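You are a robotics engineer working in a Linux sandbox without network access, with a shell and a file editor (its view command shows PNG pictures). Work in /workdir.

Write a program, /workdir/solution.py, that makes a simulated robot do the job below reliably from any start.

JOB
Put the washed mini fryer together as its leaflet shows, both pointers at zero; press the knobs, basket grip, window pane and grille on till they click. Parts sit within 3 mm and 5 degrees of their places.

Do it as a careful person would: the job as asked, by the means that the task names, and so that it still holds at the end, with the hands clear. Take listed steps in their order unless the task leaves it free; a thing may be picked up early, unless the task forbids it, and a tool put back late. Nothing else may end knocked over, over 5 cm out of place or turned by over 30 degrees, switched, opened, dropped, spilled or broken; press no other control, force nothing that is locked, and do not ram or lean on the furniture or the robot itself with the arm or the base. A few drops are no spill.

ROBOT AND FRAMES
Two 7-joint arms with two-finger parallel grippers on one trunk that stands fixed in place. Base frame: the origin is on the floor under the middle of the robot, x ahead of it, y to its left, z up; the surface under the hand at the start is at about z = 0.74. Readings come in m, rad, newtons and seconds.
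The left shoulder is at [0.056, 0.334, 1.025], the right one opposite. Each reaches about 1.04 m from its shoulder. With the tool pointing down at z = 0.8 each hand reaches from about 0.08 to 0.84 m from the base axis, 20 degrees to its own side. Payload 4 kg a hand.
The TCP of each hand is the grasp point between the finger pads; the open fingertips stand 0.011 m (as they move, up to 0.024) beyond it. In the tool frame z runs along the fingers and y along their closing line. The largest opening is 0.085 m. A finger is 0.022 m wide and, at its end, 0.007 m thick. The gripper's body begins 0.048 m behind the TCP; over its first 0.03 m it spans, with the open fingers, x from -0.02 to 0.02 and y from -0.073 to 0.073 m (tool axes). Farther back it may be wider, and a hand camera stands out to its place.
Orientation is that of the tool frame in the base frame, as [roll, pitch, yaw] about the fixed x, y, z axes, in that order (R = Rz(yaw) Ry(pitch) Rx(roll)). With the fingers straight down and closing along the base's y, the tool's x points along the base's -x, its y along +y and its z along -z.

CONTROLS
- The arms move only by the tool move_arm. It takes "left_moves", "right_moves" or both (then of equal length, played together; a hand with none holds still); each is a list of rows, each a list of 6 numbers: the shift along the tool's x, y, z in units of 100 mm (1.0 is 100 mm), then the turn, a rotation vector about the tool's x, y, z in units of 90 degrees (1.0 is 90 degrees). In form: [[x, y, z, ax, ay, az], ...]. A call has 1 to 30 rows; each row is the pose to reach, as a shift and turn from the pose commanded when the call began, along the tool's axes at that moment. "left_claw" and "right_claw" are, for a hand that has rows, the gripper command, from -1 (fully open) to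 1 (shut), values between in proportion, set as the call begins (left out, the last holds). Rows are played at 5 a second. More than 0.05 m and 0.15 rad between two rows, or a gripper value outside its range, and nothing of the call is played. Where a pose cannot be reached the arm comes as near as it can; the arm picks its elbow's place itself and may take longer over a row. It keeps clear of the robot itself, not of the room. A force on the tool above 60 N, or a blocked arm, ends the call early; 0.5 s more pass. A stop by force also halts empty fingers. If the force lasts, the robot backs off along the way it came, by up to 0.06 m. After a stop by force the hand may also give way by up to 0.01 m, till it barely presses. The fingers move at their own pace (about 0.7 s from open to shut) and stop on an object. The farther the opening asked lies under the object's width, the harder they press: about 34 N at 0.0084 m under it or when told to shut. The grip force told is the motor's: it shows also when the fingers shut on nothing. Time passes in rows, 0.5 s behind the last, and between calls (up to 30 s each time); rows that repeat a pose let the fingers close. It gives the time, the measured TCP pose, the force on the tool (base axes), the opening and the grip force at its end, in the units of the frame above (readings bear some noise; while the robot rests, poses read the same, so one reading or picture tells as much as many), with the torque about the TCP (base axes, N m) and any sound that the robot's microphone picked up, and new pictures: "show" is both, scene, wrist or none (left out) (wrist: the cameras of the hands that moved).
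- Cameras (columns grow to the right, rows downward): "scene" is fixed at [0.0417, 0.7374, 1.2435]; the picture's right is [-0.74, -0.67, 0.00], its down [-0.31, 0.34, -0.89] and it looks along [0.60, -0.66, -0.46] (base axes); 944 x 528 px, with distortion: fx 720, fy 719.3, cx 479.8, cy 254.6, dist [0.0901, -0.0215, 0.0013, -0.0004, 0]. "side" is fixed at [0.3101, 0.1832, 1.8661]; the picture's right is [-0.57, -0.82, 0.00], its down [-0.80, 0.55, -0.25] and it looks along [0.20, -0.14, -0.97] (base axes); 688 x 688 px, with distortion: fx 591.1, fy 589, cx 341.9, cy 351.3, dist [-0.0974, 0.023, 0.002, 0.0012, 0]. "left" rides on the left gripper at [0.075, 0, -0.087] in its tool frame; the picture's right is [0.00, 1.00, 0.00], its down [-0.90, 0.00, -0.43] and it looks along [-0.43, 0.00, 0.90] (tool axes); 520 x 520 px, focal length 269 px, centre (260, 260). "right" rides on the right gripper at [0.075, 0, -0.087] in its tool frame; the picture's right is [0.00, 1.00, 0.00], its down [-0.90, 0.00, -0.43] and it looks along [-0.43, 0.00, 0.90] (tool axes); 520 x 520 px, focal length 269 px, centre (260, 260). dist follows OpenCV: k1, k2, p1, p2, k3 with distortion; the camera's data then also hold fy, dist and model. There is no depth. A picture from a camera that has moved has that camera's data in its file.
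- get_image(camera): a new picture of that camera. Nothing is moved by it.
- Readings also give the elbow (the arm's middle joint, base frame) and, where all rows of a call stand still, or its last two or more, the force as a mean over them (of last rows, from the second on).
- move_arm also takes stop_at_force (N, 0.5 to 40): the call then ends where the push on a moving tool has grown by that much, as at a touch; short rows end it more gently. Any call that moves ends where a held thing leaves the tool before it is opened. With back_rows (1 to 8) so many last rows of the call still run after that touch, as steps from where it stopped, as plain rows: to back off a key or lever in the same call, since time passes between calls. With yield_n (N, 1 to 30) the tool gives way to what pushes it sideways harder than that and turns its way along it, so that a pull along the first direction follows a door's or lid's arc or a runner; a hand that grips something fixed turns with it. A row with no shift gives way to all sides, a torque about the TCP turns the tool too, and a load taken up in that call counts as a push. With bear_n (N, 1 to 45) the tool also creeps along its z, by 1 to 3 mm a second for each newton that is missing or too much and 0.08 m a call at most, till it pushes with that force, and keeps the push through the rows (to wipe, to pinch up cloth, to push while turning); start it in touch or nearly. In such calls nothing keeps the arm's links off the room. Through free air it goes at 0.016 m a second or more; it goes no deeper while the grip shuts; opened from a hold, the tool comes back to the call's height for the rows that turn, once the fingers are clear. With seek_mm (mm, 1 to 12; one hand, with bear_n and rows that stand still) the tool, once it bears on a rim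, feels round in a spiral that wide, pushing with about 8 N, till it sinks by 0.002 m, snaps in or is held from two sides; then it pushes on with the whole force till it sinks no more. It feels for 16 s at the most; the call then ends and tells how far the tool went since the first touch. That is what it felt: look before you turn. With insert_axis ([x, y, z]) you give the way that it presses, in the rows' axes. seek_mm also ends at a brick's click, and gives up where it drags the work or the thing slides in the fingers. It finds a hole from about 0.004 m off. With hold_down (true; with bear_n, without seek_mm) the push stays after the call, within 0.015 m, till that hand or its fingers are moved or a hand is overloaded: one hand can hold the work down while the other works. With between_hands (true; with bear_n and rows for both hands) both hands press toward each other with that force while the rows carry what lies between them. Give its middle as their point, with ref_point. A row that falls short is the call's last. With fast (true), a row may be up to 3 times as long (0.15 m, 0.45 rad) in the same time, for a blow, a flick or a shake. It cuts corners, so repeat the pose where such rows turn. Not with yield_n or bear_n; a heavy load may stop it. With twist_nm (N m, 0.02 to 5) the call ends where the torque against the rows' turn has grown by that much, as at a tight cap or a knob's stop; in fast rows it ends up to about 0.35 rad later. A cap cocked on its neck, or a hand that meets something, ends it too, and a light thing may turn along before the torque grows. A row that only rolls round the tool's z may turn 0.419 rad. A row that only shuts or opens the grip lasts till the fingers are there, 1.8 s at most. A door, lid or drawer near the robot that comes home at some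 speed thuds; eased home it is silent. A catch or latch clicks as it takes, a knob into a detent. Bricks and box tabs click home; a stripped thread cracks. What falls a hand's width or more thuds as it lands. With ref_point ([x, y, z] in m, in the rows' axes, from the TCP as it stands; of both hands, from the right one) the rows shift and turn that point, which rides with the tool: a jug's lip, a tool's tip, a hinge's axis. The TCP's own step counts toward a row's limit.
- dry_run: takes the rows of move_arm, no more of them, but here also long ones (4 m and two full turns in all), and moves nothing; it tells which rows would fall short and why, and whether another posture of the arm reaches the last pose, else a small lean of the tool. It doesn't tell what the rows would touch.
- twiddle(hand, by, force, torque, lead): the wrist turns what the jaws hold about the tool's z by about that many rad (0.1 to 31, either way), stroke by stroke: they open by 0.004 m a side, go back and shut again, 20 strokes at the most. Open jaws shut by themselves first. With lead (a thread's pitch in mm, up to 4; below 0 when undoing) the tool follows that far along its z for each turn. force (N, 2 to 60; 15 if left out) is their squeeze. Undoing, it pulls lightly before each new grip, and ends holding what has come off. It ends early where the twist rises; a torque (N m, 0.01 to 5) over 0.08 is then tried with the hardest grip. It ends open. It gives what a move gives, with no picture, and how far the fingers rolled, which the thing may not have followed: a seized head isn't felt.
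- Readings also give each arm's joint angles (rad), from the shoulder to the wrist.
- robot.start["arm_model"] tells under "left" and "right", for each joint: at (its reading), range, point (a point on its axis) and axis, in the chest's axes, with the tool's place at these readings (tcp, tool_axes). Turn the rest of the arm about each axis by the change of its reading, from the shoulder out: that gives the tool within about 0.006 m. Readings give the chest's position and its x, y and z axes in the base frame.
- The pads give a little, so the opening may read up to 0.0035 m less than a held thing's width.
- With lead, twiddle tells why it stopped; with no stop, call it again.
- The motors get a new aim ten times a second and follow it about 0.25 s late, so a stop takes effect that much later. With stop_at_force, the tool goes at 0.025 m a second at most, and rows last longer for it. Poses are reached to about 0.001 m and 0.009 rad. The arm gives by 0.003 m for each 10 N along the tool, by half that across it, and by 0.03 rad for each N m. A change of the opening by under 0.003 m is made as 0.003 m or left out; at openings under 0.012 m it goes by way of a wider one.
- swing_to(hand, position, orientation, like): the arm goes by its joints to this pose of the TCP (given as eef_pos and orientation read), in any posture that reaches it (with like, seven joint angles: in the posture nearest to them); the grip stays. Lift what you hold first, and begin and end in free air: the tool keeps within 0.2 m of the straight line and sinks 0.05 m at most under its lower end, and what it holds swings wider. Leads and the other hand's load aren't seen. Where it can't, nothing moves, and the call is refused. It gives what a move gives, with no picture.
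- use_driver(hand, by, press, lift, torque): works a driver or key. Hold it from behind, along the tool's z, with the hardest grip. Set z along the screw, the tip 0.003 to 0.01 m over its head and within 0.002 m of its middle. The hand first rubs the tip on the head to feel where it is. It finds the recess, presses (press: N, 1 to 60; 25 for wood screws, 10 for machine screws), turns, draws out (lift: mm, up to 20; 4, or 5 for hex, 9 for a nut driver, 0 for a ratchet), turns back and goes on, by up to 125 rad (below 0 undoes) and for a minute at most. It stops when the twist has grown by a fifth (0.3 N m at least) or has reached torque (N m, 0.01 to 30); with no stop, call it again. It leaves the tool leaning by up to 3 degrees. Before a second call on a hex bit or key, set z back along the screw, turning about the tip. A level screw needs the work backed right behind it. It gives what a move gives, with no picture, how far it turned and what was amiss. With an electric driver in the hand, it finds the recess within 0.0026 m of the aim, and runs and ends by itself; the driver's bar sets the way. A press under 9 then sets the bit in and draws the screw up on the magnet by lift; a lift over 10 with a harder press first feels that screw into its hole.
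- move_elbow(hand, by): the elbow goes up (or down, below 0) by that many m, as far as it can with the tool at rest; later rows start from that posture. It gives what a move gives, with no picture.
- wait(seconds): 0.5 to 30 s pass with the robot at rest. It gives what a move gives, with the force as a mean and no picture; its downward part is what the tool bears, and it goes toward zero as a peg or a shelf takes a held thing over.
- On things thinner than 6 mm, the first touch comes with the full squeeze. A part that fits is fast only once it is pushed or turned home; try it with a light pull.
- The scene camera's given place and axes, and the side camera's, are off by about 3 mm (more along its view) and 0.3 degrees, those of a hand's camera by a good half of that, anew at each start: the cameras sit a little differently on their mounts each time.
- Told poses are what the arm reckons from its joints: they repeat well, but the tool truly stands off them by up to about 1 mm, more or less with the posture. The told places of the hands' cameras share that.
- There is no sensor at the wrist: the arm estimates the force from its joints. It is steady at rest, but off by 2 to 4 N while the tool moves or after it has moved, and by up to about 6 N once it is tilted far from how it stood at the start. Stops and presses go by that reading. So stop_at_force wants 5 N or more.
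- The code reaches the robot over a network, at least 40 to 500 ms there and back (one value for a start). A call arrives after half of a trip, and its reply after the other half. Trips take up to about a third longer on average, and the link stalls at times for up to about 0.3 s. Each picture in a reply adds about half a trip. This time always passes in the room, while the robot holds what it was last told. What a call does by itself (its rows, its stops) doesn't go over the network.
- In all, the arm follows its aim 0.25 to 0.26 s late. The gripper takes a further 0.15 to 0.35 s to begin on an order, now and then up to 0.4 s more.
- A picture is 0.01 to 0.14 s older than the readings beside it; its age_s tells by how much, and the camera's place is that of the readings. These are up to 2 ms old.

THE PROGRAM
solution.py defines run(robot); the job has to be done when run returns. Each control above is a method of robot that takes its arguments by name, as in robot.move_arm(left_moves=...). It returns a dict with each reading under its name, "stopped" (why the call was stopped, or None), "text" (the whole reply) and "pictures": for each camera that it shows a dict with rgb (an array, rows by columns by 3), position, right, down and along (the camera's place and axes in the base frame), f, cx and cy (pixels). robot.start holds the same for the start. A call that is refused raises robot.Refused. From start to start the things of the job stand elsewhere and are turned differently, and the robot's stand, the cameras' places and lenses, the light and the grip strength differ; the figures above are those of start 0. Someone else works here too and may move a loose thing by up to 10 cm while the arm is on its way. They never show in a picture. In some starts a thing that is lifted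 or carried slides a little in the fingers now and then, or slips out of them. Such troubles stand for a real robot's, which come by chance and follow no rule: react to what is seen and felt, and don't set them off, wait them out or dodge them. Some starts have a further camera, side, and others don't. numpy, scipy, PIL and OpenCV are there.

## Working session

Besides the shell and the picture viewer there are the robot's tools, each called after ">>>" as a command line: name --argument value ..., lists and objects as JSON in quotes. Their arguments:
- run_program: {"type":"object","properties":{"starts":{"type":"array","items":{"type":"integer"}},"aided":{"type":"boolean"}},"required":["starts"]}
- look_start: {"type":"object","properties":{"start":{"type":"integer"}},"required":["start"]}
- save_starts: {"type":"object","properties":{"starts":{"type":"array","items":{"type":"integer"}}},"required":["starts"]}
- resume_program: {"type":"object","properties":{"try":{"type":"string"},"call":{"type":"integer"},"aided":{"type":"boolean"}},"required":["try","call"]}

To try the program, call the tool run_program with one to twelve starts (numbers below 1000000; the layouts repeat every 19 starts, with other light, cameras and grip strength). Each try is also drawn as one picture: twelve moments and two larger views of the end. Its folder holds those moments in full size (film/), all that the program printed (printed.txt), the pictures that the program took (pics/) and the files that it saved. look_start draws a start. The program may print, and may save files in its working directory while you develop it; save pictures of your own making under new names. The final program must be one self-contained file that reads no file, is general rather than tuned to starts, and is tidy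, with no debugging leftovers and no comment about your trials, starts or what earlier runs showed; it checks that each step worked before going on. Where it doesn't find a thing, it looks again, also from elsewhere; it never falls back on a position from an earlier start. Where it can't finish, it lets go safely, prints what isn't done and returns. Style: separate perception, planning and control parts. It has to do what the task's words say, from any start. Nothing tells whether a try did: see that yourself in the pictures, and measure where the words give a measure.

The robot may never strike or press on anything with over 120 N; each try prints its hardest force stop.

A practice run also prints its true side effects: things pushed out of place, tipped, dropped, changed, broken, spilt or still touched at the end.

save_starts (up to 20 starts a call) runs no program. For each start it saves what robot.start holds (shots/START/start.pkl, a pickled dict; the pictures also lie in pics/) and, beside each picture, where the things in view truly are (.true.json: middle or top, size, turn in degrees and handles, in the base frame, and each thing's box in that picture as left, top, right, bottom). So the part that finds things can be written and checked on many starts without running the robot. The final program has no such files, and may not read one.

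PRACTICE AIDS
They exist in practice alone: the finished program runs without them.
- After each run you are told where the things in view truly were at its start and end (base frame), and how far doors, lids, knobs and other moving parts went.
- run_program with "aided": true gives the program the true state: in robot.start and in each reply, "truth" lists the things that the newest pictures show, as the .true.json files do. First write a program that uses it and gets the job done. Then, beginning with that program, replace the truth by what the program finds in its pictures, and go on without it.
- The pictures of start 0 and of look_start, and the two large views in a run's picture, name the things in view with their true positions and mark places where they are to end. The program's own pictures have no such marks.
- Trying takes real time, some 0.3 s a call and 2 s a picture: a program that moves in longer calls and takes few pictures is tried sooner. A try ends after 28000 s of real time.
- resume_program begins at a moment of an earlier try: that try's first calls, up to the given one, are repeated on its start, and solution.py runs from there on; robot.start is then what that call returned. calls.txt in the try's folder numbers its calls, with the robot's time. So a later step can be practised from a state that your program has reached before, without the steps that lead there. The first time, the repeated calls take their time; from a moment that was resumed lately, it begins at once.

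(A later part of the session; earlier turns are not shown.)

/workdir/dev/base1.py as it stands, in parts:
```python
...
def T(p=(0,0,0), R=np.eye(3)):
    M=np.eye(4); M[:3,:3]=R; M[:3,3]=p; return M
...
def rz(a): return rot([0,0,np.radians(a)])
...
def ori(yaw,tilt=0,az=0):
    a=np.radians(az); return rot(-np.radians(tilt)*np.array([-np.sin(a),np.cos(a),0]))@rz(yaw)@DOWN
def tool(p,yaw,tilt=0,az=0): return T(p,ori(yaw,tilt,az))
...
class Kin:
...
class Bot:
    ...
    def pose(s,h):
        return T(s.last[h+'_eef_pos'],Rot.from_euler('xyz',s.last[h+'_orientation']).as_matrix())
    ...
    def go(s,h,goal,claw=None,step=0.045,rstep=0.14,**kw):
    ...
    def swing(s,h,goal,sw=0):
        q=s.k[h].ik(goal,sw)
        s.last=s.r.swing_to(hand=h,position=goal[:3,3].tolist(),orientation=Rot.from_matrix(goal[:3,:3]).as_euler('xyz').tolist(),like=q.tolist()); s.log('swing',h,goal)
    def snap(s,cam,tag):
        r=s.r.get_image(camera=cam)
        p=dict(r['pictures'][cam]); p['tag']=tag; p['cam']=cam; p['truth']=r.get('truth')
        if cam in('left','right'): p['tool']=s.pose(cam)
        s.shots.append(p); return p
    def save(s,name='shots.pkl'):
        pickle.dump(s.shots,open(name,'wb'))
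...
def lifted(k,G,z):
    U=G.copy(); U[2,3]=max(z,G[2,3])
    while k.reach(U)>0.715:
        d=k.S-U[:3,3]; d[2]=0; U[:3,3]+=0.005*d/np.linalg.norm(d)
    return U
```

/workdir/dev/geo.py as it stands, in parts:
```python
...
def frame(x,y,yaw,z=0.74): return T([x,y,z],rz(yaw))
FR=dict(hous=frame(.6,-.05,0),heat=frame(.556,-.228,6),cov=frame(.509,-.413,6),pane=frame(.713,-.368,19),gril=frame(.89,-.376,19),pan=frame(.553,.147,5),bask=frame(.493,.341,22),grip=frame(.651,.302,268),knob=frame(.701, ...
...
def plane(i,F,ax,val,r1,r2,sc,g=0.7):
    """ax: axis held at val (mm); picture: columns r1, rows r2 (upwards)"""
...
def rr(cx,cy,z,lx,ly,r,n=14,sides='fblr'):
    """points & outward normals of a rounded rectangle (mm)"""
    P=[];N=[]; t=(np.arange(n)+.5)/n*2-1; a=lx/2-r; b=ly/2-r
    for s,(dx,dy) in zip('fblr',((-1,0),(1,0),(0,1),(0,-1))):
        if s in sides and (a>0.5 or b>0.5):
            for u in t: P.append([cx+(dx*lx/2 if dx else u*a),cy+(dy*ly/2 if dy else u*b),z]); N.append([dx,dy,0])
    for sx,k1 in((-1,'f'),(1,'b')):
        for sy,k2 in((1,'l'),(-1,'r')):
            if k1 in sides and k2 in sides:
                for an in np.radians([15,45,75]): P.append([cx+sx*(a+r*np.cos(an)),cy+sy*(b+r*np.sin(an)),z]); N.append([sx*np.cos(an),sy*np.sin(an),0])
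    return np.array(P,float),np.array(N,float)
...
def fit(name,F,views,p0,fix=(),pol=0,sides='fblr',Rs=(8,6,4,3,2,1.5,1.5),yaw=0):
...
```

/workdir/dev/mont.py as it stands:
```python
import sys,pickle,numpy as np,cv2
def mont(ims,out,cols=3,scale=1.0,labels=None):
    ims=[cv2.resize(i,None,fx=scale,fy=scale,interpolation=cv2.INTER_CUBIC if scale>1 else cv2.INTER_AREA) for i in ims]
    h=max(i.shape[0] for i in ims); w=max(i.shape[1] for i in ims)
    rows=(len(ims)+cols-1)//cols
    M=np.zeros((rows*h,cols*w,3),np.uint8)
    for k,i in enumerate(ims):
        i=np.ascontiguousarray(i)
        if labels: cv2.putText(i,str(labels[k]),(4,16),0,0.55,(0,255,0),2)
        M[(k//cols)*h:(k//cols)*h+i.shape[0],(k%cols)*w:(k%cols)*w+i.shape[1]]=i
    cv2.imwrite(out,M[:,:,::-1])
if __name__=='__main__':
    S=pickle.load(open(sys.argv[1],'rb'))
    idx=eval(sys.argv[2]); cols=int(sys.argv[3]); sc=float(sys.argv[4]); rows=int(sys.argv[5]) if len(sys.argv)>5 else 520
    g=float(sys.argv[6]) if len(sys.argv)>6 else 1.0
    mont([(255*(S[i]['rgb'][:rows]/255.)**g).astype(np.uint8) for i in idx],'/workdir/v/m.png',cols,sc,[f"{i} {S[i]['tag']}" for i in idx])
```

View /workdir/v/m.png

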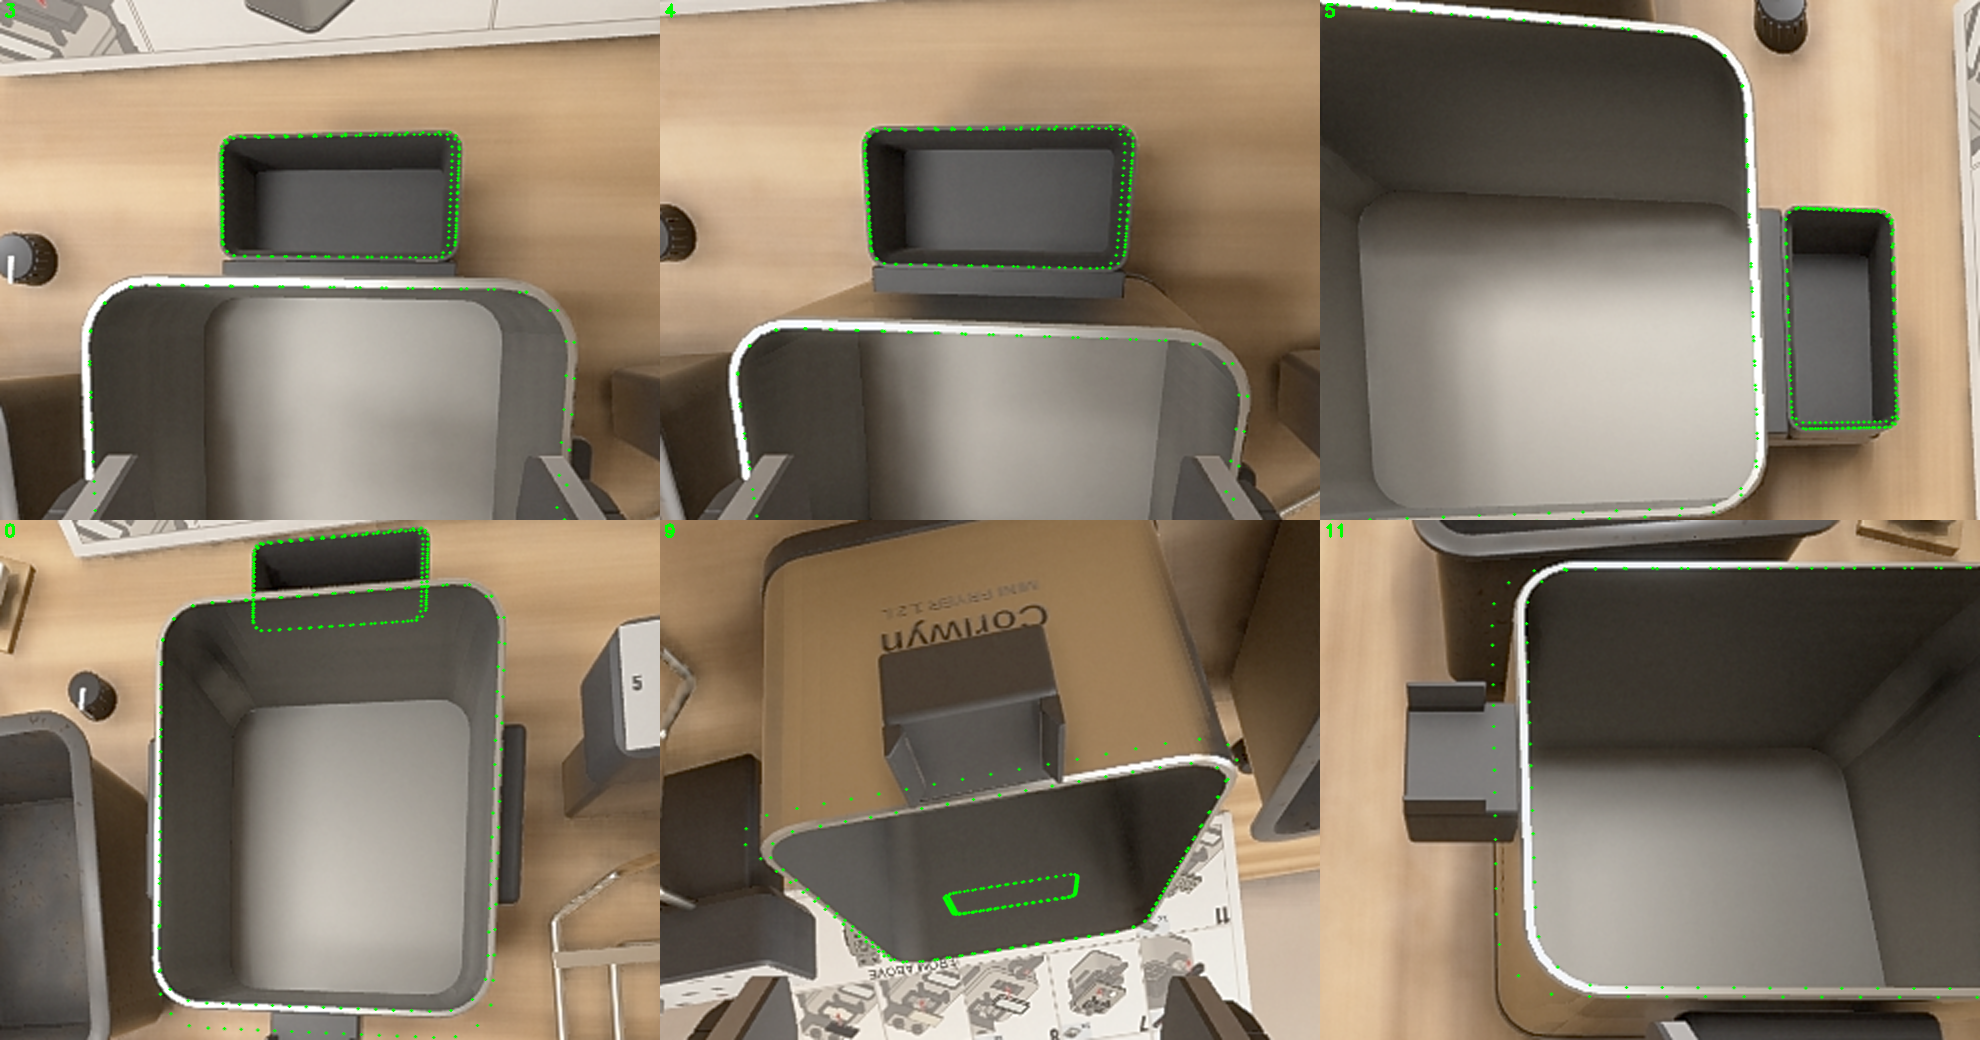

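```bash
cd /workdir/dev; sed -i 's/if s in sides and (a>0.5 or b>0.5):/if s in sides:/' geo.py; cat >> geo.py <<'E'
FR['hous']=frame(.5935,-.0506,0); FR['cov']=frame(.5087,-.4130,5.55)
def rows(*R):
    L=[]
    for r in R:
        h=max(i.shape[0] for i in r); L.append(np.hstack([np.pad(i,((0,h-i.shape[0]+3),(0,3),(0,0))) for i in r]))
    w=max(l.shape[1] for l in L); cv2.imwrite('/workdir/v/m.png',np.vstack([np.pad(l,((0,0),(0,w-l.shape[1]),(0,0))) for l in L])[...,::-1])
E
cat > t3.py <<'E'
from geo import *
H=FR['pan']
fit('pan in',H,[35,36,37,38],(0,0,91,168,138,16),fix=('r','z'),Rs=(4,3,2,1.5))
H=FR['pad']
fit('pad',H,[50,51,52,53,54,55,56,57],(0,0,20,38,82,1),fix=('r',),Rs=(4,3,2,1.5))
fit('pad2',H,[54,55,56,57],(0,115,20,38,82,1),fix=('r',),Rs=(4,3,2,1.5))
H=FR['hous']; B=FR['bask']
rows([plane(8,H,'z',127,(-135,-85),(-30,30),6,.5),plane(10,H,'z',127,(-135,-85),(-30,30),6,.5),plane(11,H,'y',-20,(-135,-85),(80,140),6,.5),plane(11,H,'y',17,(-135,-85),(80,140),6,.5),plane(9,H,'x',-126,(-35,35),(80,140),6,.5)],
[plane(39,B,'z',68,(-95,95),(-62,62),3.5,1.5),plane(42,B,'z',82,(-95,-25),(-35,35),6,2),plane(43,B,'y',14,(-95,-20),(40,105),6,1.5),plane(44,B,'y',-14,(-95,-20),(40,105),6,1.5)],
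[plane(41,B,'y',56,(-95,95),(-5,100),3.5,1.5),plane(40,B,'z',68,(-95,95),(-62,62),3.5,1.5),plane(42,B,'z',93,(-95,-55),(-20,20),10,2)])
E
python3 t3.py
```

```text
pan in       cx -0.76 cy -0.44 z 91.00 lx 167.67 ly 137.85 r 16.00 yaw 0.13 med 0.21 inl 0.82
pad          cx -1.86 cy -0.04 z 19.37 lx 37.99 ly 81.67 r 1.00 yaw 0.43 med 0.36 inl 0.75
pad2         cx -2.42 cy 114.38 z 19.08 lx 37.34 ly 80.85 r 1.00 yaw 0.26 med 0.41 inl 0.70
```

View /workdir/v/m.png

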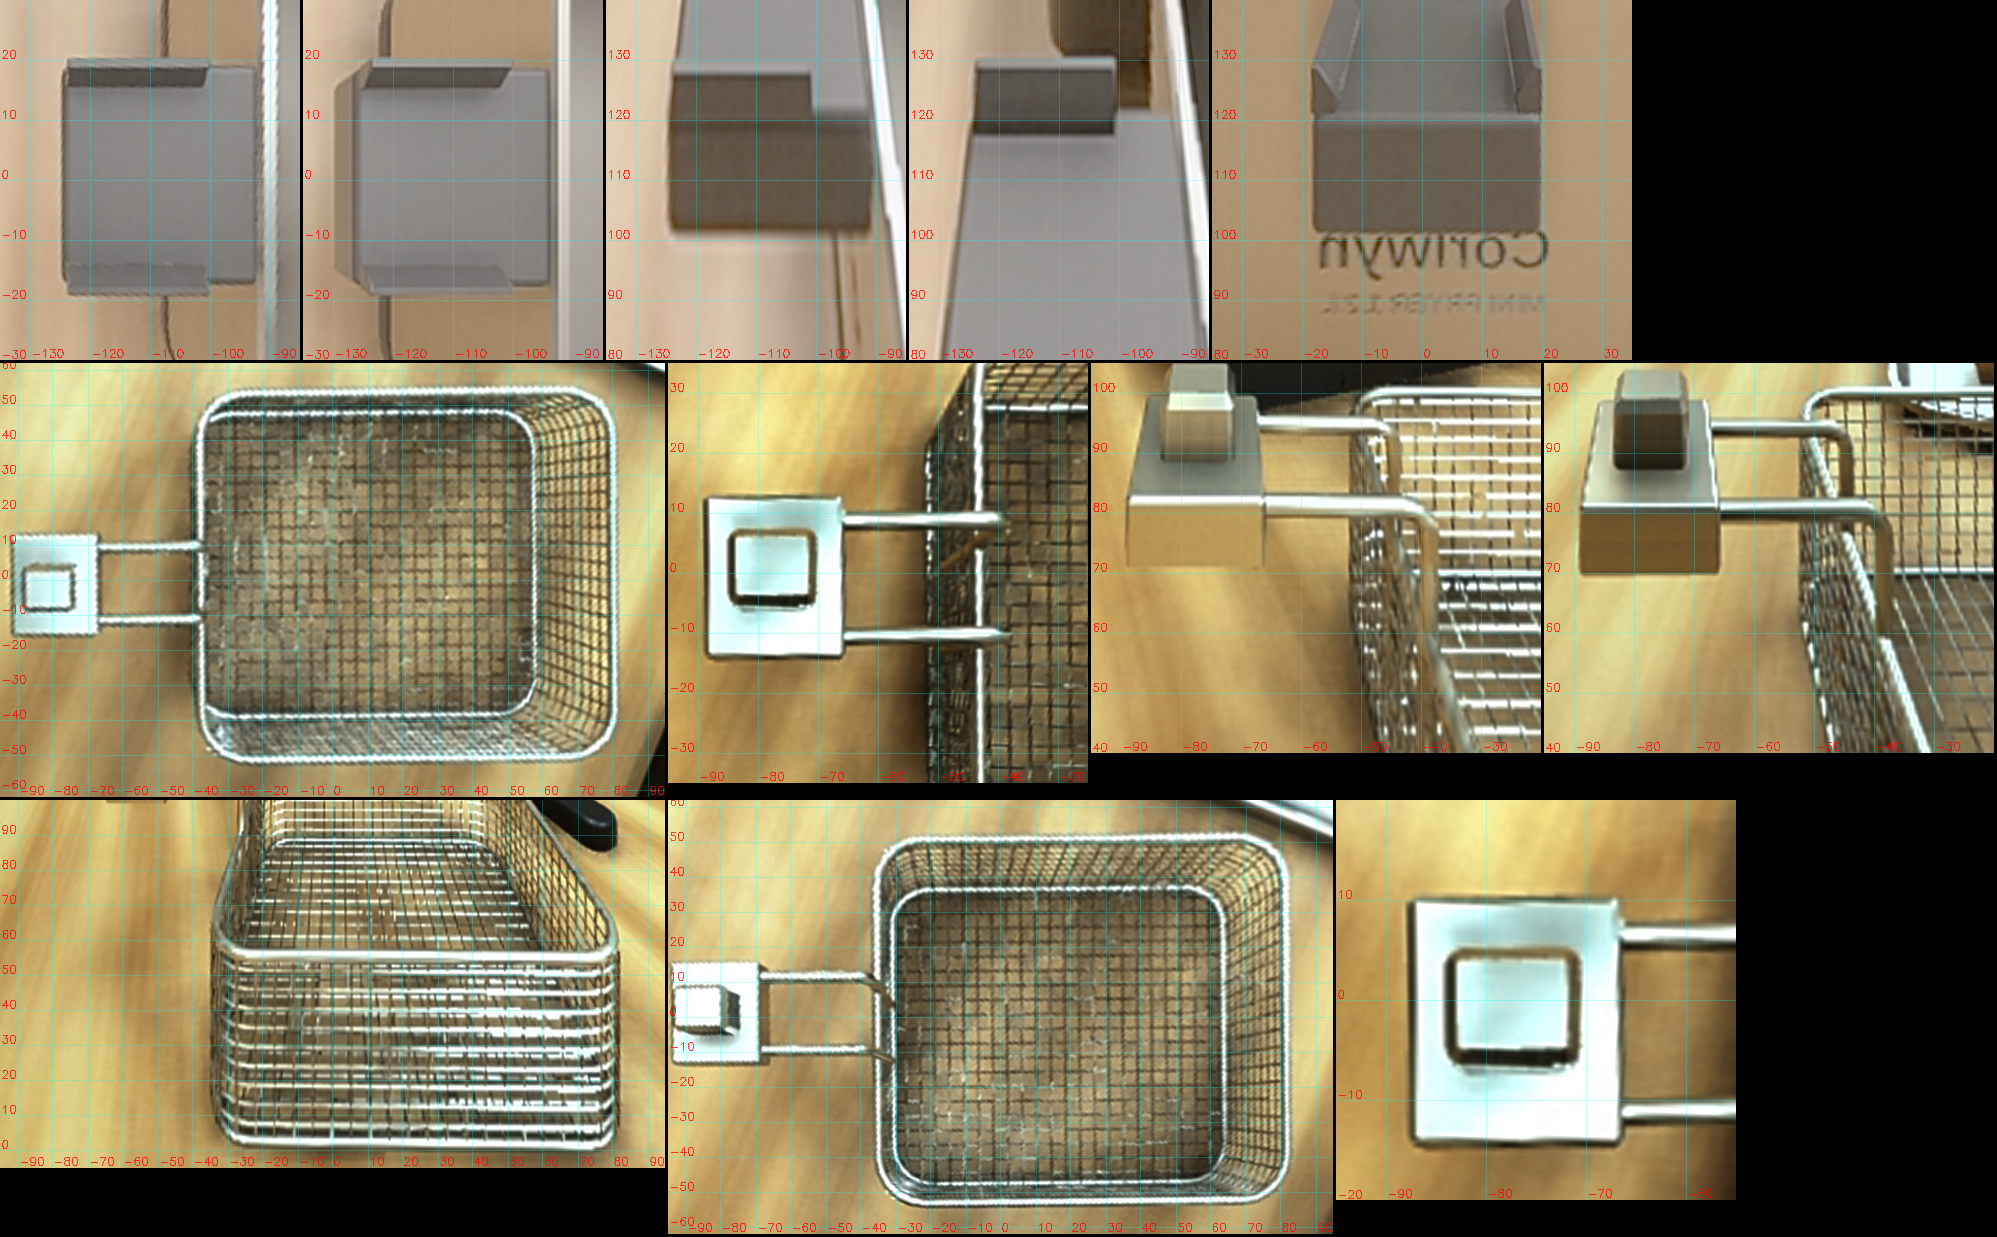

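```bash
cd /workdir/dev; cat > t3.py <<'E'
from geo import *
H=FR['heat']; B=FR['cov']; G=FR['grip']; K=FR['knob']
fit('sock floor',FR['hous'],[3,4,5],(122,0,40,40,84,1),fix=('r','lx','ly','cx','cy','yaw'),sides='blr',pol=-1)
rows([plane(13,H,'z',128,(45,115),(-60,60),4,1),plane(14,H,'z',137,(60,105),(-45,45),5.3,1),plane(17,H,'z',7,(-115,70),(-60,60),3,.6),plane(17,H,'x',56,(-62,62),(-5,140),3.3,.5),plane(16,H,'y',-10,(0,115),(-5,140),3.3,.5)],
[plane(19,B,'z',36.6,(10,90),(-55,55),4.3,.45),plane(23,B,'z',54,(-35,15),(-55,55),4.3,.45),plane(25,B,'y',42,(-30,90),(0,70),4.3,.45),plane(24,B,'x',-2,(-55,55),(10,65),4.3,.45)],
[plane(46,G,'z',18,(-58,58),(-20,20),6,.6),plane(49,G,'y',-11,(-58,58),(-10,35),6,.6),plane(51,K,'z',16,(-20,20),(-20,20),7,.6),plane(52,K,'y',0,(-20,20),(-12,30),7,.6)])
E
python3 t3.py
```

```text
sock floor   cx 122.00 cy 0.00 z 30.93 lx 40.00 ly 84.00 r 1.00 yaw 0.00 med 0.64 inl 0.56
```

View /workdir/v/m.png

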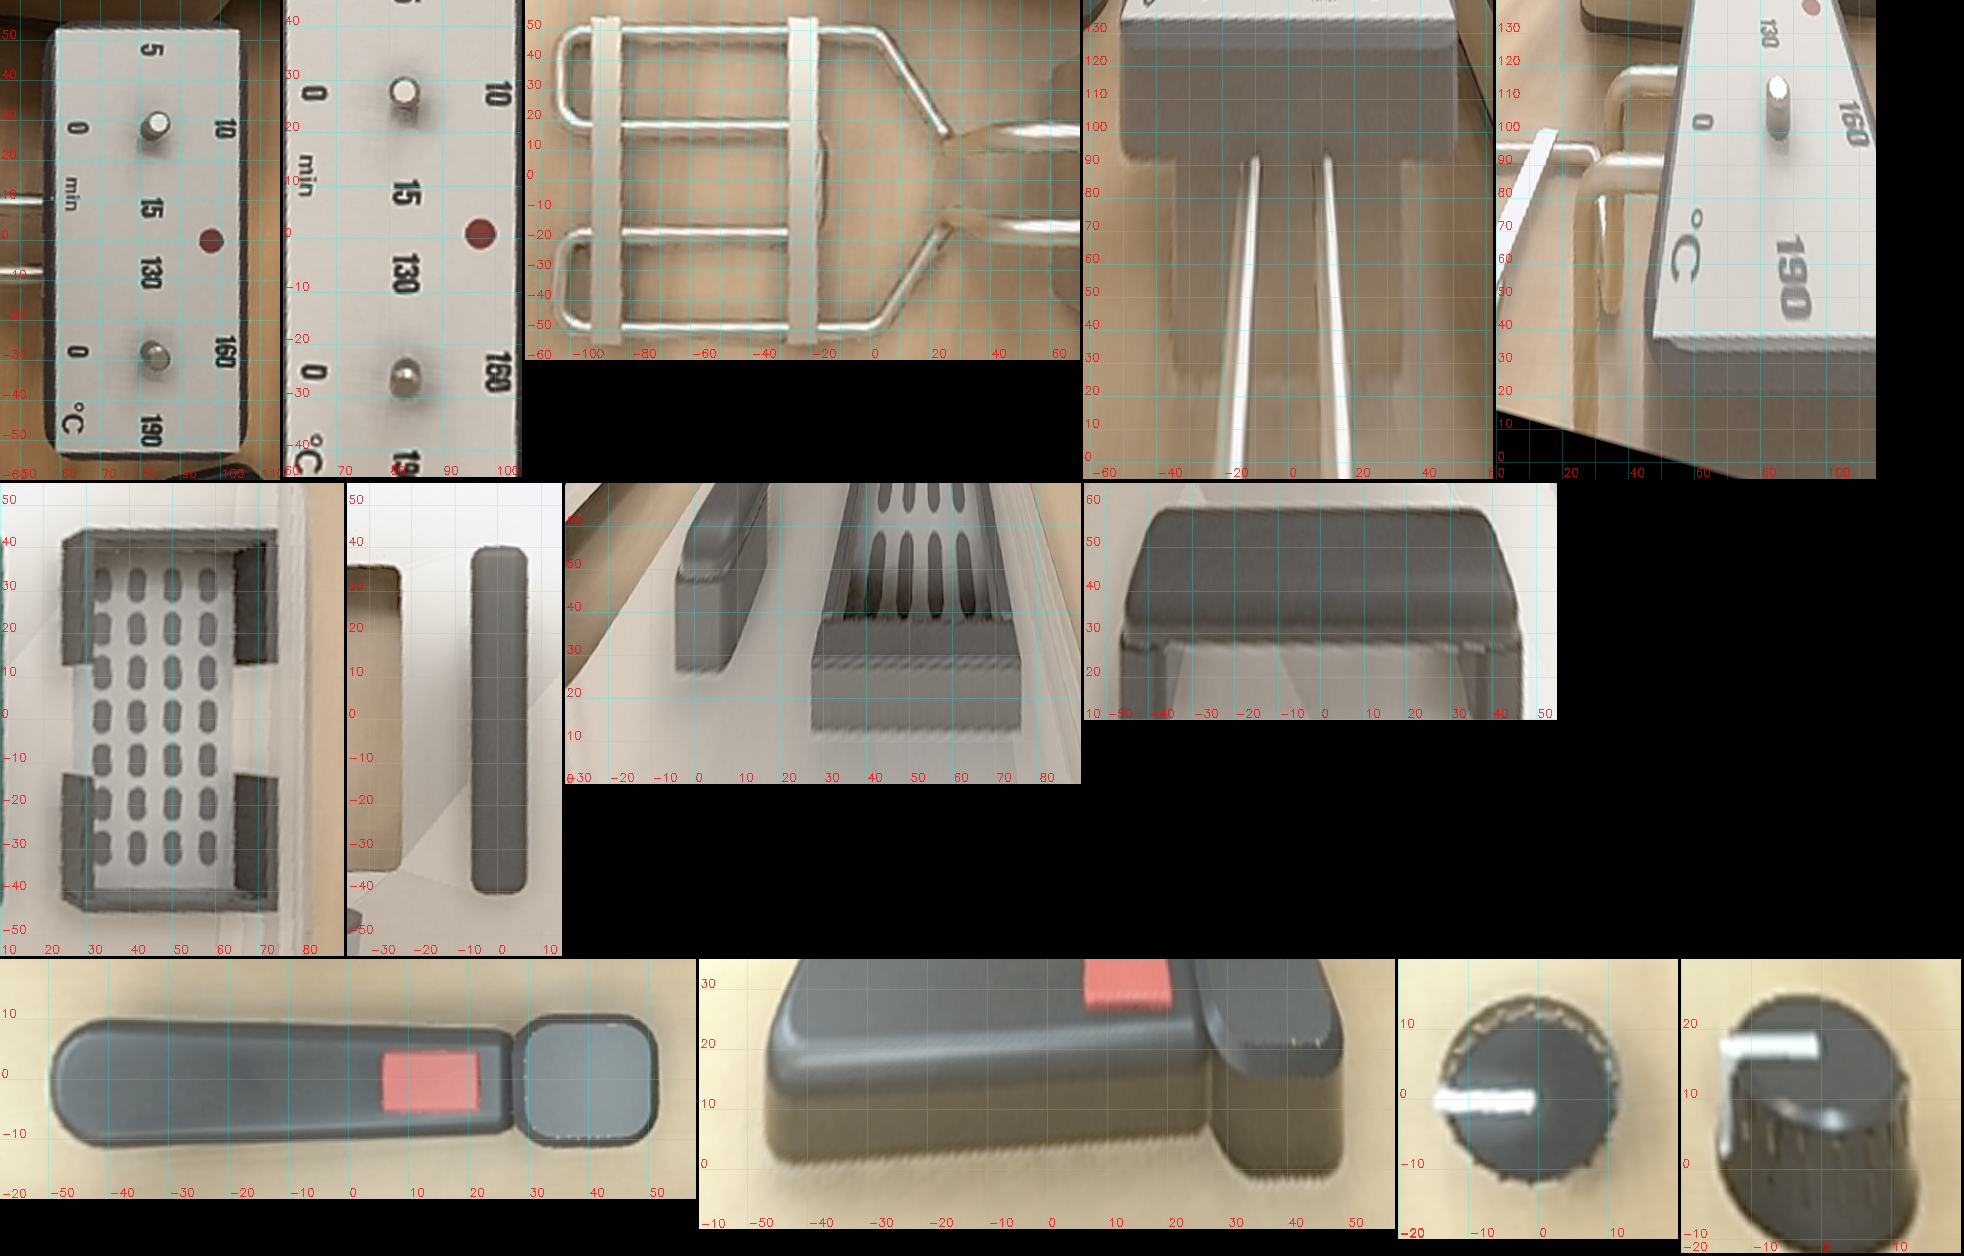

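```bash
cd /workdir/dev; cat >> base1.py <<'E'
def ext(gap): return 0.011+np.sqrt(0.0568**2-(0.03706-(0.085-gap)/2)**2)-0.04303
def claw(gap): return float(np.clip(1-2*gap/0.085,-1,1))
def up(G,d): return T([0,0,d])@G
HOUS=T([.5935,-.0505,.74])
class X(Bot):
    def __init__(s,robot):
        s.r=robot; s.last=robot.start; s.shots=[]
        st=robot.start if 'arm_model' in robot.start else pickle.load(open('/workdir/shots/0/start.pkl','rb'))
        s.k={h:Kin(st,h) for h in('left','right')}
    def log(s,w,h,goal):
        e=s.pose(h)[:3,3]-goal[:3,3]; L=s.last
        extra={k:v for k,v in L.items() if not k.startswith(('left','right','chest')) and k not in('stopped','text','time_s','truth','pictures')}
        print(w,h[0],s.pose(h)[:3,3],'e',np.round(e*1000,1),'t',L['time_s'],'F',L[h+'_contact_force'],'M',L[h+'_ft_torque'],'gap',L[h+'_finger_gap'],L[h+'_grip_force'],(L['stopped'] or '')[:150],extra or '')
    def grip(s,h,gap):
        s.last=s.r.move_arm(**{h+'_moves':[[0.]*6],h+'_claw':claw(gap)}); s.log('grip',h,s.pose(h))
    def truth(s,name,h,n=0,tag=None):
        p=s.snap(h,tag or name); L=[t for t in p['truth'] if t['name']==name]
        print('   ',name,[(t['centre'],t['yaw'],t['tilt'],t['foot_top_z']) for t in L])
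        t=L[n]; return T([*t['centre'][:2],t['foot_top_z'][0]],rz(t['yaw']+90))
    def to(s,h,G,z=1.0):
        k=s.k[h]; s.go(h,lifted(k,s.pose(h),z)); s.swing(h,lifted(k,G,z),0); s.go(h,G)
    def fine(s,h,G):
        s.go(h,G); s.go(h,G)
def grasp(tip,gap,yaw,tilt=0,az=0):
    R=ori(yaw,tilt,az); return T(np.array(tip)-R[:,2]*ext(gap),R)
E
cat > e4.py <<'E'
def run(robot):
    b=X(robot); L,R='left','right'
    b.swing(L,tool([0.5,0.3,1.05],180),0)
    b.swing(R,tool([0.5,-0.3,1.05],180),0)
    # pan
    P=b.truth('enamel oil pan',L); g=grasp([0,0.074,0.091-0.025],0.01,180)
    b.go(L,up(P@g,0.06),claw=claw(0.04)); P=b.truth('enamel oil pan',L); b.fine(L,up(P@g,0.04)); b.go(L,P@g,stop_at_force=10)
    b.grip(L,0); b.snap(L,'pan held')
    b.go(L,up(P@g,0.02)); b.truth('enamel oil pan',L)
    b.go(L,up(P@g,0.145),step=0.02); b.last=robot.wait(seconds=1); b.log('wait',L,P); b.truth('enamel oil pan',L)
    G=HOUS@T([0,0,0.031])@g
    b.go(L,up(G,0.114),step=0.02); b.truth('enamel oil pan',L); b.snap('scene','pan')
    b.go(L,up(G,-0.005),stop_at_force=8,step=0.01); b.truth('enamel oil pan',L)
    b.grip(L,0.035); b.go(L,up(b.pose(L),0.08)); b.truth('enamel oil pan',L)
    b.go(L,tool([0.5,0.3,1.05],180))
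    # heater
    g=grasp([0.082,0,0.102],0.052,-90,28,90)
    P=b.truth('heating unit',R); b.grip(R,0.075); b.to(R,up(P@g,0.06)); P=b.truth('heating unit',R); b.fine(R,up(P@g,0.045)); b.go(R,P@g,stop_at_force=10)
    b.grip(R,0); b.truth('heating unit',R)
    b.go(R,up(P@g,0.02)); b.truth('heating unit',R)
    G=HOUS@T([0.04,0,0.031])@g
    b.go(R,up(P@g,0.145),step=0.02); b.last=robot.wait(seconds=1); b.log('wait',R,P); b.truth('heating unit',R)
    b.go(R,up(G,0.114),step=0.02); b.truth('heating unit',R); b.snap('scene','heat')
    b.fine(R,up(G,0.06)); b.truth('heating unit',R)
    b.go(R,up(G,-0.005),stop_at_force=8,step=0.01); b.truth('heating unit',R)
    b.grip(R,0.075); b.go(R,up(b.pose(R),0.06)); b.truth('heating unit',R); b.snap('scene','heat')
    b.go(R,tool([0.5,-0.3,1.05],-90))
    b.save()
E
cat base1.py e4.py > ../solution.py
```

```text
(no output)
```

>>> run_program --starts '[0]' --aided true

```text
start 0: the program ran to its end; ended at 76 s after 53 calls; force stops 0; side effects: none; picture: runs/005_start0/film.png
truly, at the start (base frame, m): enamel oil pan middle [0.553, 0.147, 0.786], turned -85.0 degrees; heating unit middle [0.556, -0.228, 0.809], turned -84.0 degrees; small mesh basket middle [0.493, 0.341, 0.786], turned -68.0 degrees; mini fryer cover middle [0.509, -0.413, 0.767], turned -84.0 degrees; grease filter pad middle [0.776, 0.225, 0.756], turned -108.0 degrees; charcoal filter pad middle [0.81, 0.335, 0.756], turned -108.0 degrees; pointer knob middle [0.701, 0.217, 0.748], turned -96.0 degrees; pointer knob middle [0.699, 0.125, 0.748], turned -97.0 degrees; basket grip middle [0.651, 0.302, 0.749], turned 178.0 degrees; window pane middle [0.713, -0.368, 0.746], turned -71.0 degrees; vent grille middle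 [0.89, -0.376, 0.746], turned -71.0 degrees; mini fryer housing middle [0.603, -0.05, 0.803], turned -90.0 degrees; golden spring roll middle [0.546, 0.495, 0.755], turned -3.0 degrees; golden spring roll middle [0.543, 0.543, 0.755], turned 2.0 degrees; small nugget middle [0.641, 0.503, 0.754], turned 4.0 degrees
truly, at the end (base frame, m): enamel oil pan middle [0.595, 0.083, 0.812], turned -85.0 degrees; heating unit middle [0.637, 0.021, 0.805], turned -61.0 degrees; small mesh basket middle [0.493, 0.341, 0.786], turned -68.0 degrees; mini fryer cover middle [0.509, -0.422, 0.767], turned -85.0 degrees; grease filter pad middle [0.776, 0.225, 0.756], turned -108.0 degrees; charcoal filter pad middle [0.81, 0.335, 0.756], turned -108.0 degrees; pointer knob middle [0.701, 0.217, 0.748], turned -96.0 degrees; pointer knob middle [0.699, 0.125, 0.748], turned -97.0 degrees; basket grip middle [0.651, 0.302, 0.749], turned 178.0 degrees; window pane middle [0.713, -0.368, 0.746], turned -71.0 degrees; vent grille middle [0.89, -0.376, 0.746], turned -71.0 degrees; mini fryer housing middle [0.615, -0.148, 0.803], turned -88.0 degrees; golden spring roll middle [0.546, 0.495, 0.755], turned -3.0 degrees; golden spring roll middle [0.543, 0.543, 0.755], turned 2.0 degrees; small nugget middle [0.641, 0.503, 0.754], turned 4.0 degrees; small nugget middle [0.709, 0.503, 0.754], turned -3.0 degrees
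752 0.1  
go r [ 0.6431 -0.3031  0.8602] e [-0.7  0.  -0.3] t 53.6 F [1.5, -0.2, 1.1] M [-0.35, 0.0, -0.06] gap 0.0752 0.1  
grip r [ 0.643  -0.3031  0.8602] e [0. 0. 0.] t 55.7 F [1.7, -1.4, 1.1] M [0.1, -0.07, -0.06] gap 0.052 34.1  
    heating unit [([0.564, -0.282, 0.809], -98.0, 0, [0.74, 0.877])]
go r [ 0.6441 -0.3036  0.8808] e [ 0.3 -0.5  0.3] t 57.0 F [-0.7, -0.4, -4.0] M [-0.21, -0.33, -0.24] gap 0.052 33.5  
    heating unit [([0.566, -0.283, 0.829], -98.0, 0, [0.759, 0.898])]
go r [ 0.6442 -0.3031  1.0049] e [ 0.4  0.  -0.6] t 59.3 F [0.3, -1.0, -3.8] M [-0.02, 0.0, -0.12] gap 0.052 33.7  
wait r [ 0.6444 -0.3031  1.0047] e [ 80.4 -21.1 264.7] t 61.0 F [0.2, -1.1, -3.3] M [-0.02, 0.0, -0.12] gap 0.052 33.9  
    heating unit [([0.565, -0.282, 0.953], -98.0, 0, [0.884, 1.022])]
go r [ 0.7152 -0.0598  1.0058] e [-0.3  0.5  0.3] t 64.7 F [0.3, -1.4, -0.7] M [-0.31, -0.25, -0.27] gap 0.052 33.9  
    heating unit [([0.634, -0.051, 0.954], -90.0, 0, [0.885, 1.023])]
go r [ 0.7175 -0.0573  0.9764] e [ 2.   3.  24.9] t 66.3 F [4.9, 1.2, 25.7] M [-0.37, 0.79, -0.2] gap 0.0524 34.0  
go r [ 0.7193 -0.0557  0.9747] e [ 3.8  4.6 23.2] t 68.3 F [-0.6, -1.2, 1.0] M [0.04, -0.05, -0.17] gap 0.0528 31.1 stopped in row 1 (right hand): the arm was blocked; the commanded pose is now the measured one {'stops so far': 1, 'stopped in row 1 (right hand)': 'the arm was blocked; the commanded pose is now the measured one'}
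    heating unit [([0.637, -0.047, 0.928], -91.0, 4, [0.853, 1.002])]
go r [ 0.7187 -0.0567  0.9744] e [ 3.2  3.6 87.9] t 69.8 F [-1.2, -0.7, 0.0] M [-0.08, -0.1, -0.16] gap 0.0528 31.0 stopped in row 2 (right hand): the force on the tool changed by as much as was asked; the commanded pose now lies on the row's line, as far along as t {'stops so far': 1, 'stopped in row 2 (right hand)': "the force on the tool changed by as much as was asked; the commanded pose now lies on the row's line, as far along as the tool got"}
    heating unit [([0.636, -0.048, 0.928], -91.0, 4, [0.853, 1.003])]
grip r [ 0.7197 -0.0557  0.9744] e [0. 0. 0.] t 71.4 F [0.3, -0.6, 0.8] M [0.04, -0.05, -0.19] gap 0.0752 0.1  {'stops so far': 1}
go r [ 0.7192 -0.057   1.0344] e [-0.5 -1.3  0. ] t 72.5 F [1.5, -1.3, 0.0] M [-0.1, 0.07, -0.01] gap 0.0752 0.0  {'stops so far': 1}
    heating unit [([0.637, 0.021, 0.805], -61.0, 79, [0.722, 0.888])]
go r [ 0.5015 -0.2993  1.0489] e [ 1.5  0.7 -1.1] t 76.1 F [0.6, -1.9, 1.2] M [0.08, -0.13, -0.19] gap 0.0752 0.2  {'stops so far': 1}
```

```bash
cd /workdir; head -32 runs/005_start0/printed.txt | cut -c1-200; python3 dev/mont.py runs/005_start0/shots.pkl "[2,3,4,5,7,8,11,13]" 4 0.8 520 0.7
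```

```text
swing l [0.5002 0.3001 1.0499] e [ 0.2  0.1 -0.1] t 7.8 F [-0.3, 0.0, 0.4] M [0.0, -0.05, -0.25] gap 0.0852 0.1  
swing r [ 0.4999 -0.2999  1.0497] e [-0.1  0.1 -0.3] t 15.9 F [-0.9, -0.8, 1.4] M [-0.08, -0.23, -0.08] gap 0.0852 0.1  
    enamel oil pan [([0.553, 0.147, 0.786], -85.0, 0, [0.74, 0.832])]
go l [0.5475 0.2203 0.8908] e [ 0.9 -0.4  0. ] t 17.9 F [0.3, 0.7, -0.3] M [0.01, 0.3, -0.2] gap 0.0396 0.1  
    enamel oil pan [([0.553, 0.147, 0.786], -85.0, 0, [0.74, 0.832])]
go l [0.5466 0.221  0.871 ] e [0.  0.3 0.2] t 19.0 F [-0.7, 0.7, 1.6] M [0.09, -0.15, 0.05] gap 0.0396 0.1  
go l [0.5465 0.221  0.8709] e [-0.1  0.3  0.1] t 19.9 F [-0.8, 0.7, 1.7] M [0.12, -0.16, 0.06] gap 0.0396 0.0  
go l [0.5461 0.2209 0.83  ] e [-0.5  0.2 -0.8] t 22.1 F [1.2, -1.1, 0.8] M [0.23, 0.17, -0.05] gap 0.0396 0.0  
grip l [0.5466 0.2199 0.8321] e [0. 0. 0.] t 23.4 F [0.2, 0.9, 4.2] M [-0.77, 0.09, -0.28] gap 0.0112 33.5  
go l [0.5461 0.2209 0.8499] e [-0.5  0.2 -0.9] t 24.7 F [1.0, 0.9, -2.8] M [0.16, 0.22, -0.15] gap 0.0108 34.1  
    enamel oil pan [([0.552, 0.155, 0.795], -85.0, 9, [0.737, 0.853])]
go l [0.5464 0.2223 0.9757] e [-0.2  1.6 -0.1] t 27.0 F [1.4, -0.7, -2.8] M [0.3, 0.35, -0.29] gap 0.0108 34.1  
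wait l [0.5464 0.2221 0.9754] e [ -6.6  75.1 235.4] t 28.7 F [1.5, -0.8, -2.7] M [0.3, 0.35, -0.33] gap 0.0108 33.6  
    enamel oil pan [([0.551, 0.171, 0.908], -85.0, 22, [0.836, 0.981])]
go l [0.5946 0.0286 0.9777] e [1.1 5.1 1.9] t 31.8 F [-2.7, 8.5, 2.8] M [0.37, -0.08, -0.05] gap 0.0108 33.1  
    enamel oil pan [([0.596, -0.021, 0.909], -89.0, 24, [0.835, 0.984])]
go l [0.5957 0.0302 0.9748] e [  2.2   6.7 118. ] t 33.7 F [0.8, 1.2, -2.6] M [0.07, 0.1, -0.1] gap 0.0108 33.8 stopped in row 2 (left hand): the force on the tool changed by as much as was asked; the
    enamel oil pan [([0.597, -0.02, 0.907], -89.0, 23, [0.833, 0.981])]
grip l [0.5964 0.0299 0.9751] e [0. 0. 0.] t 35.5 F [2.1, 1.8, 0.0] M [-0.01, 0.38, -0.27] gap 0.0352 0.4  
go l [0.5953 0.0292 1.0554] e [-1.1 -0.7  0.3] t 36.5 F [0.7, 1.1, 0.5] M [-0.14, 0.26, -0.26] gap 0.0352 0.3  
    enamel oil pan [([0.596, 0.081, 0.812], -85.0, 81, [0.726, 0.897])]
go l [0.5011 0.2999 1.0504] e [ 1.1 -0.1  0.4] t 39.6 F [0.5, 1.3, -0.2] M [-0.2, 0.13, -0.02] gap 0.0352 0.1  
    heating unit [([0.564, -0.282, 0.809], -98.0, 0, [0.74, 0.877])]
grip r [ 0.4999 -0.2999  1.0497] e [0. 0. 0.] t 41.0 F [-1.2, -0.3, 1.3] M [-0.12, -0.07, 0.01] gap 0.0752 0.2  
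go r [ 0.4999 -0.2999  1.0497] e [0. 0. 0.] t 41.8 F [-1.2, -0.3, 1.4] M [-0.1, -0.06, 0.02] gap 0.0752 0.0  
swing r [ 0.644  -0.3034  1.0004] e [ 0.2 -0.3  0.4] t 47.8 F [0.2, -0.8, 1.6] M [-0.23, -0.24, -0.17] gap 0.0752 0.0  
go r [ 0.6438 -0.3034  0.9199] e [-0.  -0.3 -0.6] t 49.0 F [0.6, -2.0, 0.9] M [0.01, 0.03, -0.06] gap 0.0752 0.0  
    heating unit [([0.564, -0.282, 0.809], -98.0, 0, [0.74, 0.877])]
go r [ 0.6435 -0.3031  0.906 ] e [-0.3  0.   0.5] t 50.3 F [0.4, -0.8, 1.7] M [-0.18, -0.2, -0.15] gap 0.0752 0.0  
go r [ 0.6445 -0.3025  0.9053] e [ 0.7  0.6 -0.2] t 51.2 F [0.6, -1.5, 1.7] M [-0.16, -0.13, -0.02] gap 0.0752 0.1  
go r [ 0.6431 -0.3031  0.8602] e [-0.7  0.  -0.3] t 53.6 F [1.5, -0.2, 1.1] M [-0.35, 0.0, -0.06] gap 0.0752 0.1  
grip r [ 0.643  -0.3031  0.8602] e [0. 0. 0.] t 55.7 F [1.7, -1.4, 1.1] M [0.1, -0.07, -0.06] gap 0.052 34.1  
```

View /workdir/v/m.png

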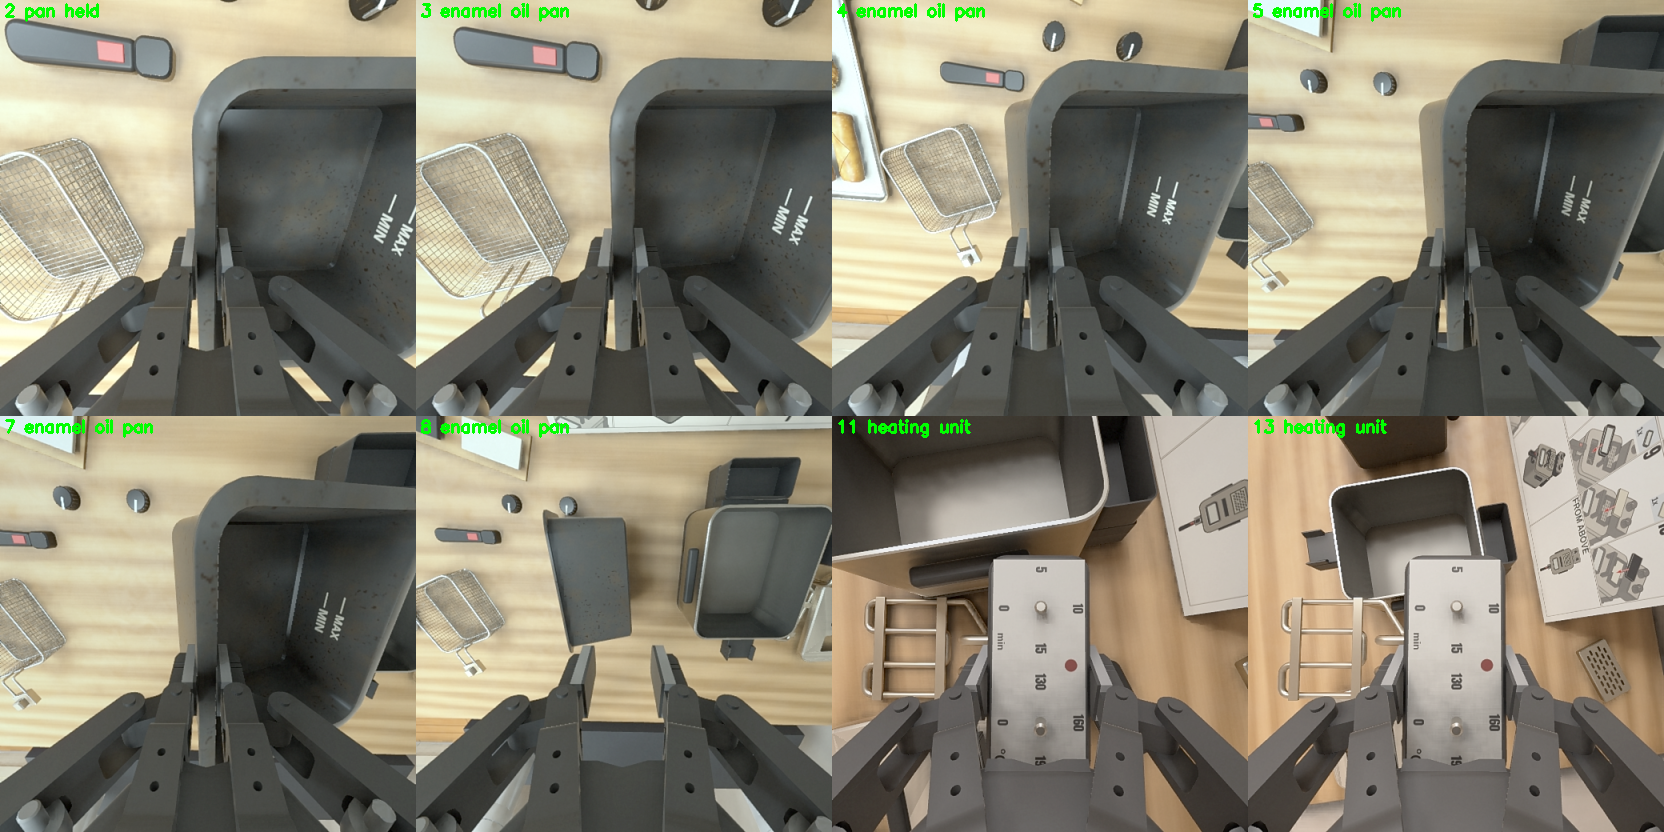

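```bash
cd /workdir/dev; python3 - <<'E'
s=open('base1.py').read()
s=s.replace("""extra={k:v for k,v in L.items() if not k.startswith(('left','right','chest')) and k not in('stopped','text','time_s','truth','pictures')}""","""extra={k:v for k,v in L.items() if not k.startswith(('left','right','chest','stop')) and k not in('text','time_s','truth','pictures')}""").replace("(L['stopped'] or '')[:150]","(L['stopped'] or '')[:90]")
s=s.replace("    def fine(s,h,G):","""    def both(s,GL,GR,step=0.03,**kw):
        D={h:np.linalg.inv(s.pose(h))@G for h,G in(('left',GL),('right',GR))}
        n=max(1,int(np.ceil(max(np.linalg.norm(d[:3,3])/step for d in D.values()))))
        for h,d in D.items():
            rv=Rot.from_matrix(d[:3,:3]).as_rotvec(); kw[h+'_moves']=[[float(x) for x in list(d[:3,3]*10*(i+1)/n)+list(rv/(np.pi/2)*(i+1)/n)] for i in range(n)]
        s.last=s.r.move_arm(**kw); s.log('both','left',GL); s.log('both','right',GR)
    def fine(s,h,G):""")
open('base1.py','w').write(s)
E
cat > e4.py <<'E'
def run(robot):
    b=X(robot); L,R='left','right'
    b.swing(L,tool([0.5,0.3,1.05],180),0)
    b.swing(R,tool([0.5,-0.1,1.05],180),0)
    # pan
    P=b.truth('enamel oil pan',L); g=grasp([0,0.0735,0.091-0.02],0.01,180,10); gr=grasp([0,-0.0735,0.091-0.02],0.01,180,20)
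    b.both(up(P@g,0.06),up(P@gr,0.06),left_claw=claw(0.04),right_claw=claw(0.04)); P=b.truth('enamel oil pan',L); b.both(up(P@g,0.04),up(P@gr,0.04)); b.both(P@g,P@gr,stop_at_force=10)
    b.both(P@g,P@gr,left_claw=1,right_claw=1); b.snap(L,'pan held'); b.snap(R,'pan held')
    b.both(up(P@g,0.145),up(P@gr,0.145)); b.truth('enamel oil pan',L)
    G=HOUS@T([0,0,0.031])
    b.both(up(G@g,0.114),up(G@gr,0.114)); b.truth('enamel oil pan',L); b.snap('scene','pan')
    b.both(up(G@g,-0.005),up(G@gr,-0.005),stop_at_force=8,step=0.01); b.truth('enamel oil pan',L)
    b.both(b.pose(L),b.pose(R),left_claw=claw(0.035),right_claw=claw(0.035)); b.both(up(b.pose(L),0.08),up(b.pose(R),0.08)); b.truth('enamel oil pan',L)
    b.truth('mini fryer housing',L)
    b.go(L,tool([0.5,0.3,1.05],180))
    # heater
    g=grasp([0.082,0,0.102],0.052,-90,28,90)
    P=b.truth('heating unit',R); b.grip(R,0.075); b.to(R,up(P@g,0.06)); P=b.truth('heating unit',R); b.fine(R,up(P@g,0.045)); b.go(R,P@g,stop_at_force=10)
    b.grip(R,0)
    G=HOUS@T([0.04,0,0.031])@g
    b.go(R,up(P@g,0.145),step=0.02)
    b.go(R,up(G,0.114),step=0.02); b.truth('heating unit',R); b.snap('scene','heat')
    b.go(R,up(G,-0.015),stop_at_force=8,step=0.01); b.truth('heating unit',R)
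    b.grip(R,0.075); b.go(R,up(b.pose(R),0.06)); b.truth('heating unit',R); b.snap('scene','heat')
    b.go(R,tool([0.5,-0.3,1.05],-90))
    b.save()
E
cat base1.py e4.py > ../solution.py
```

```text
(no output)
```

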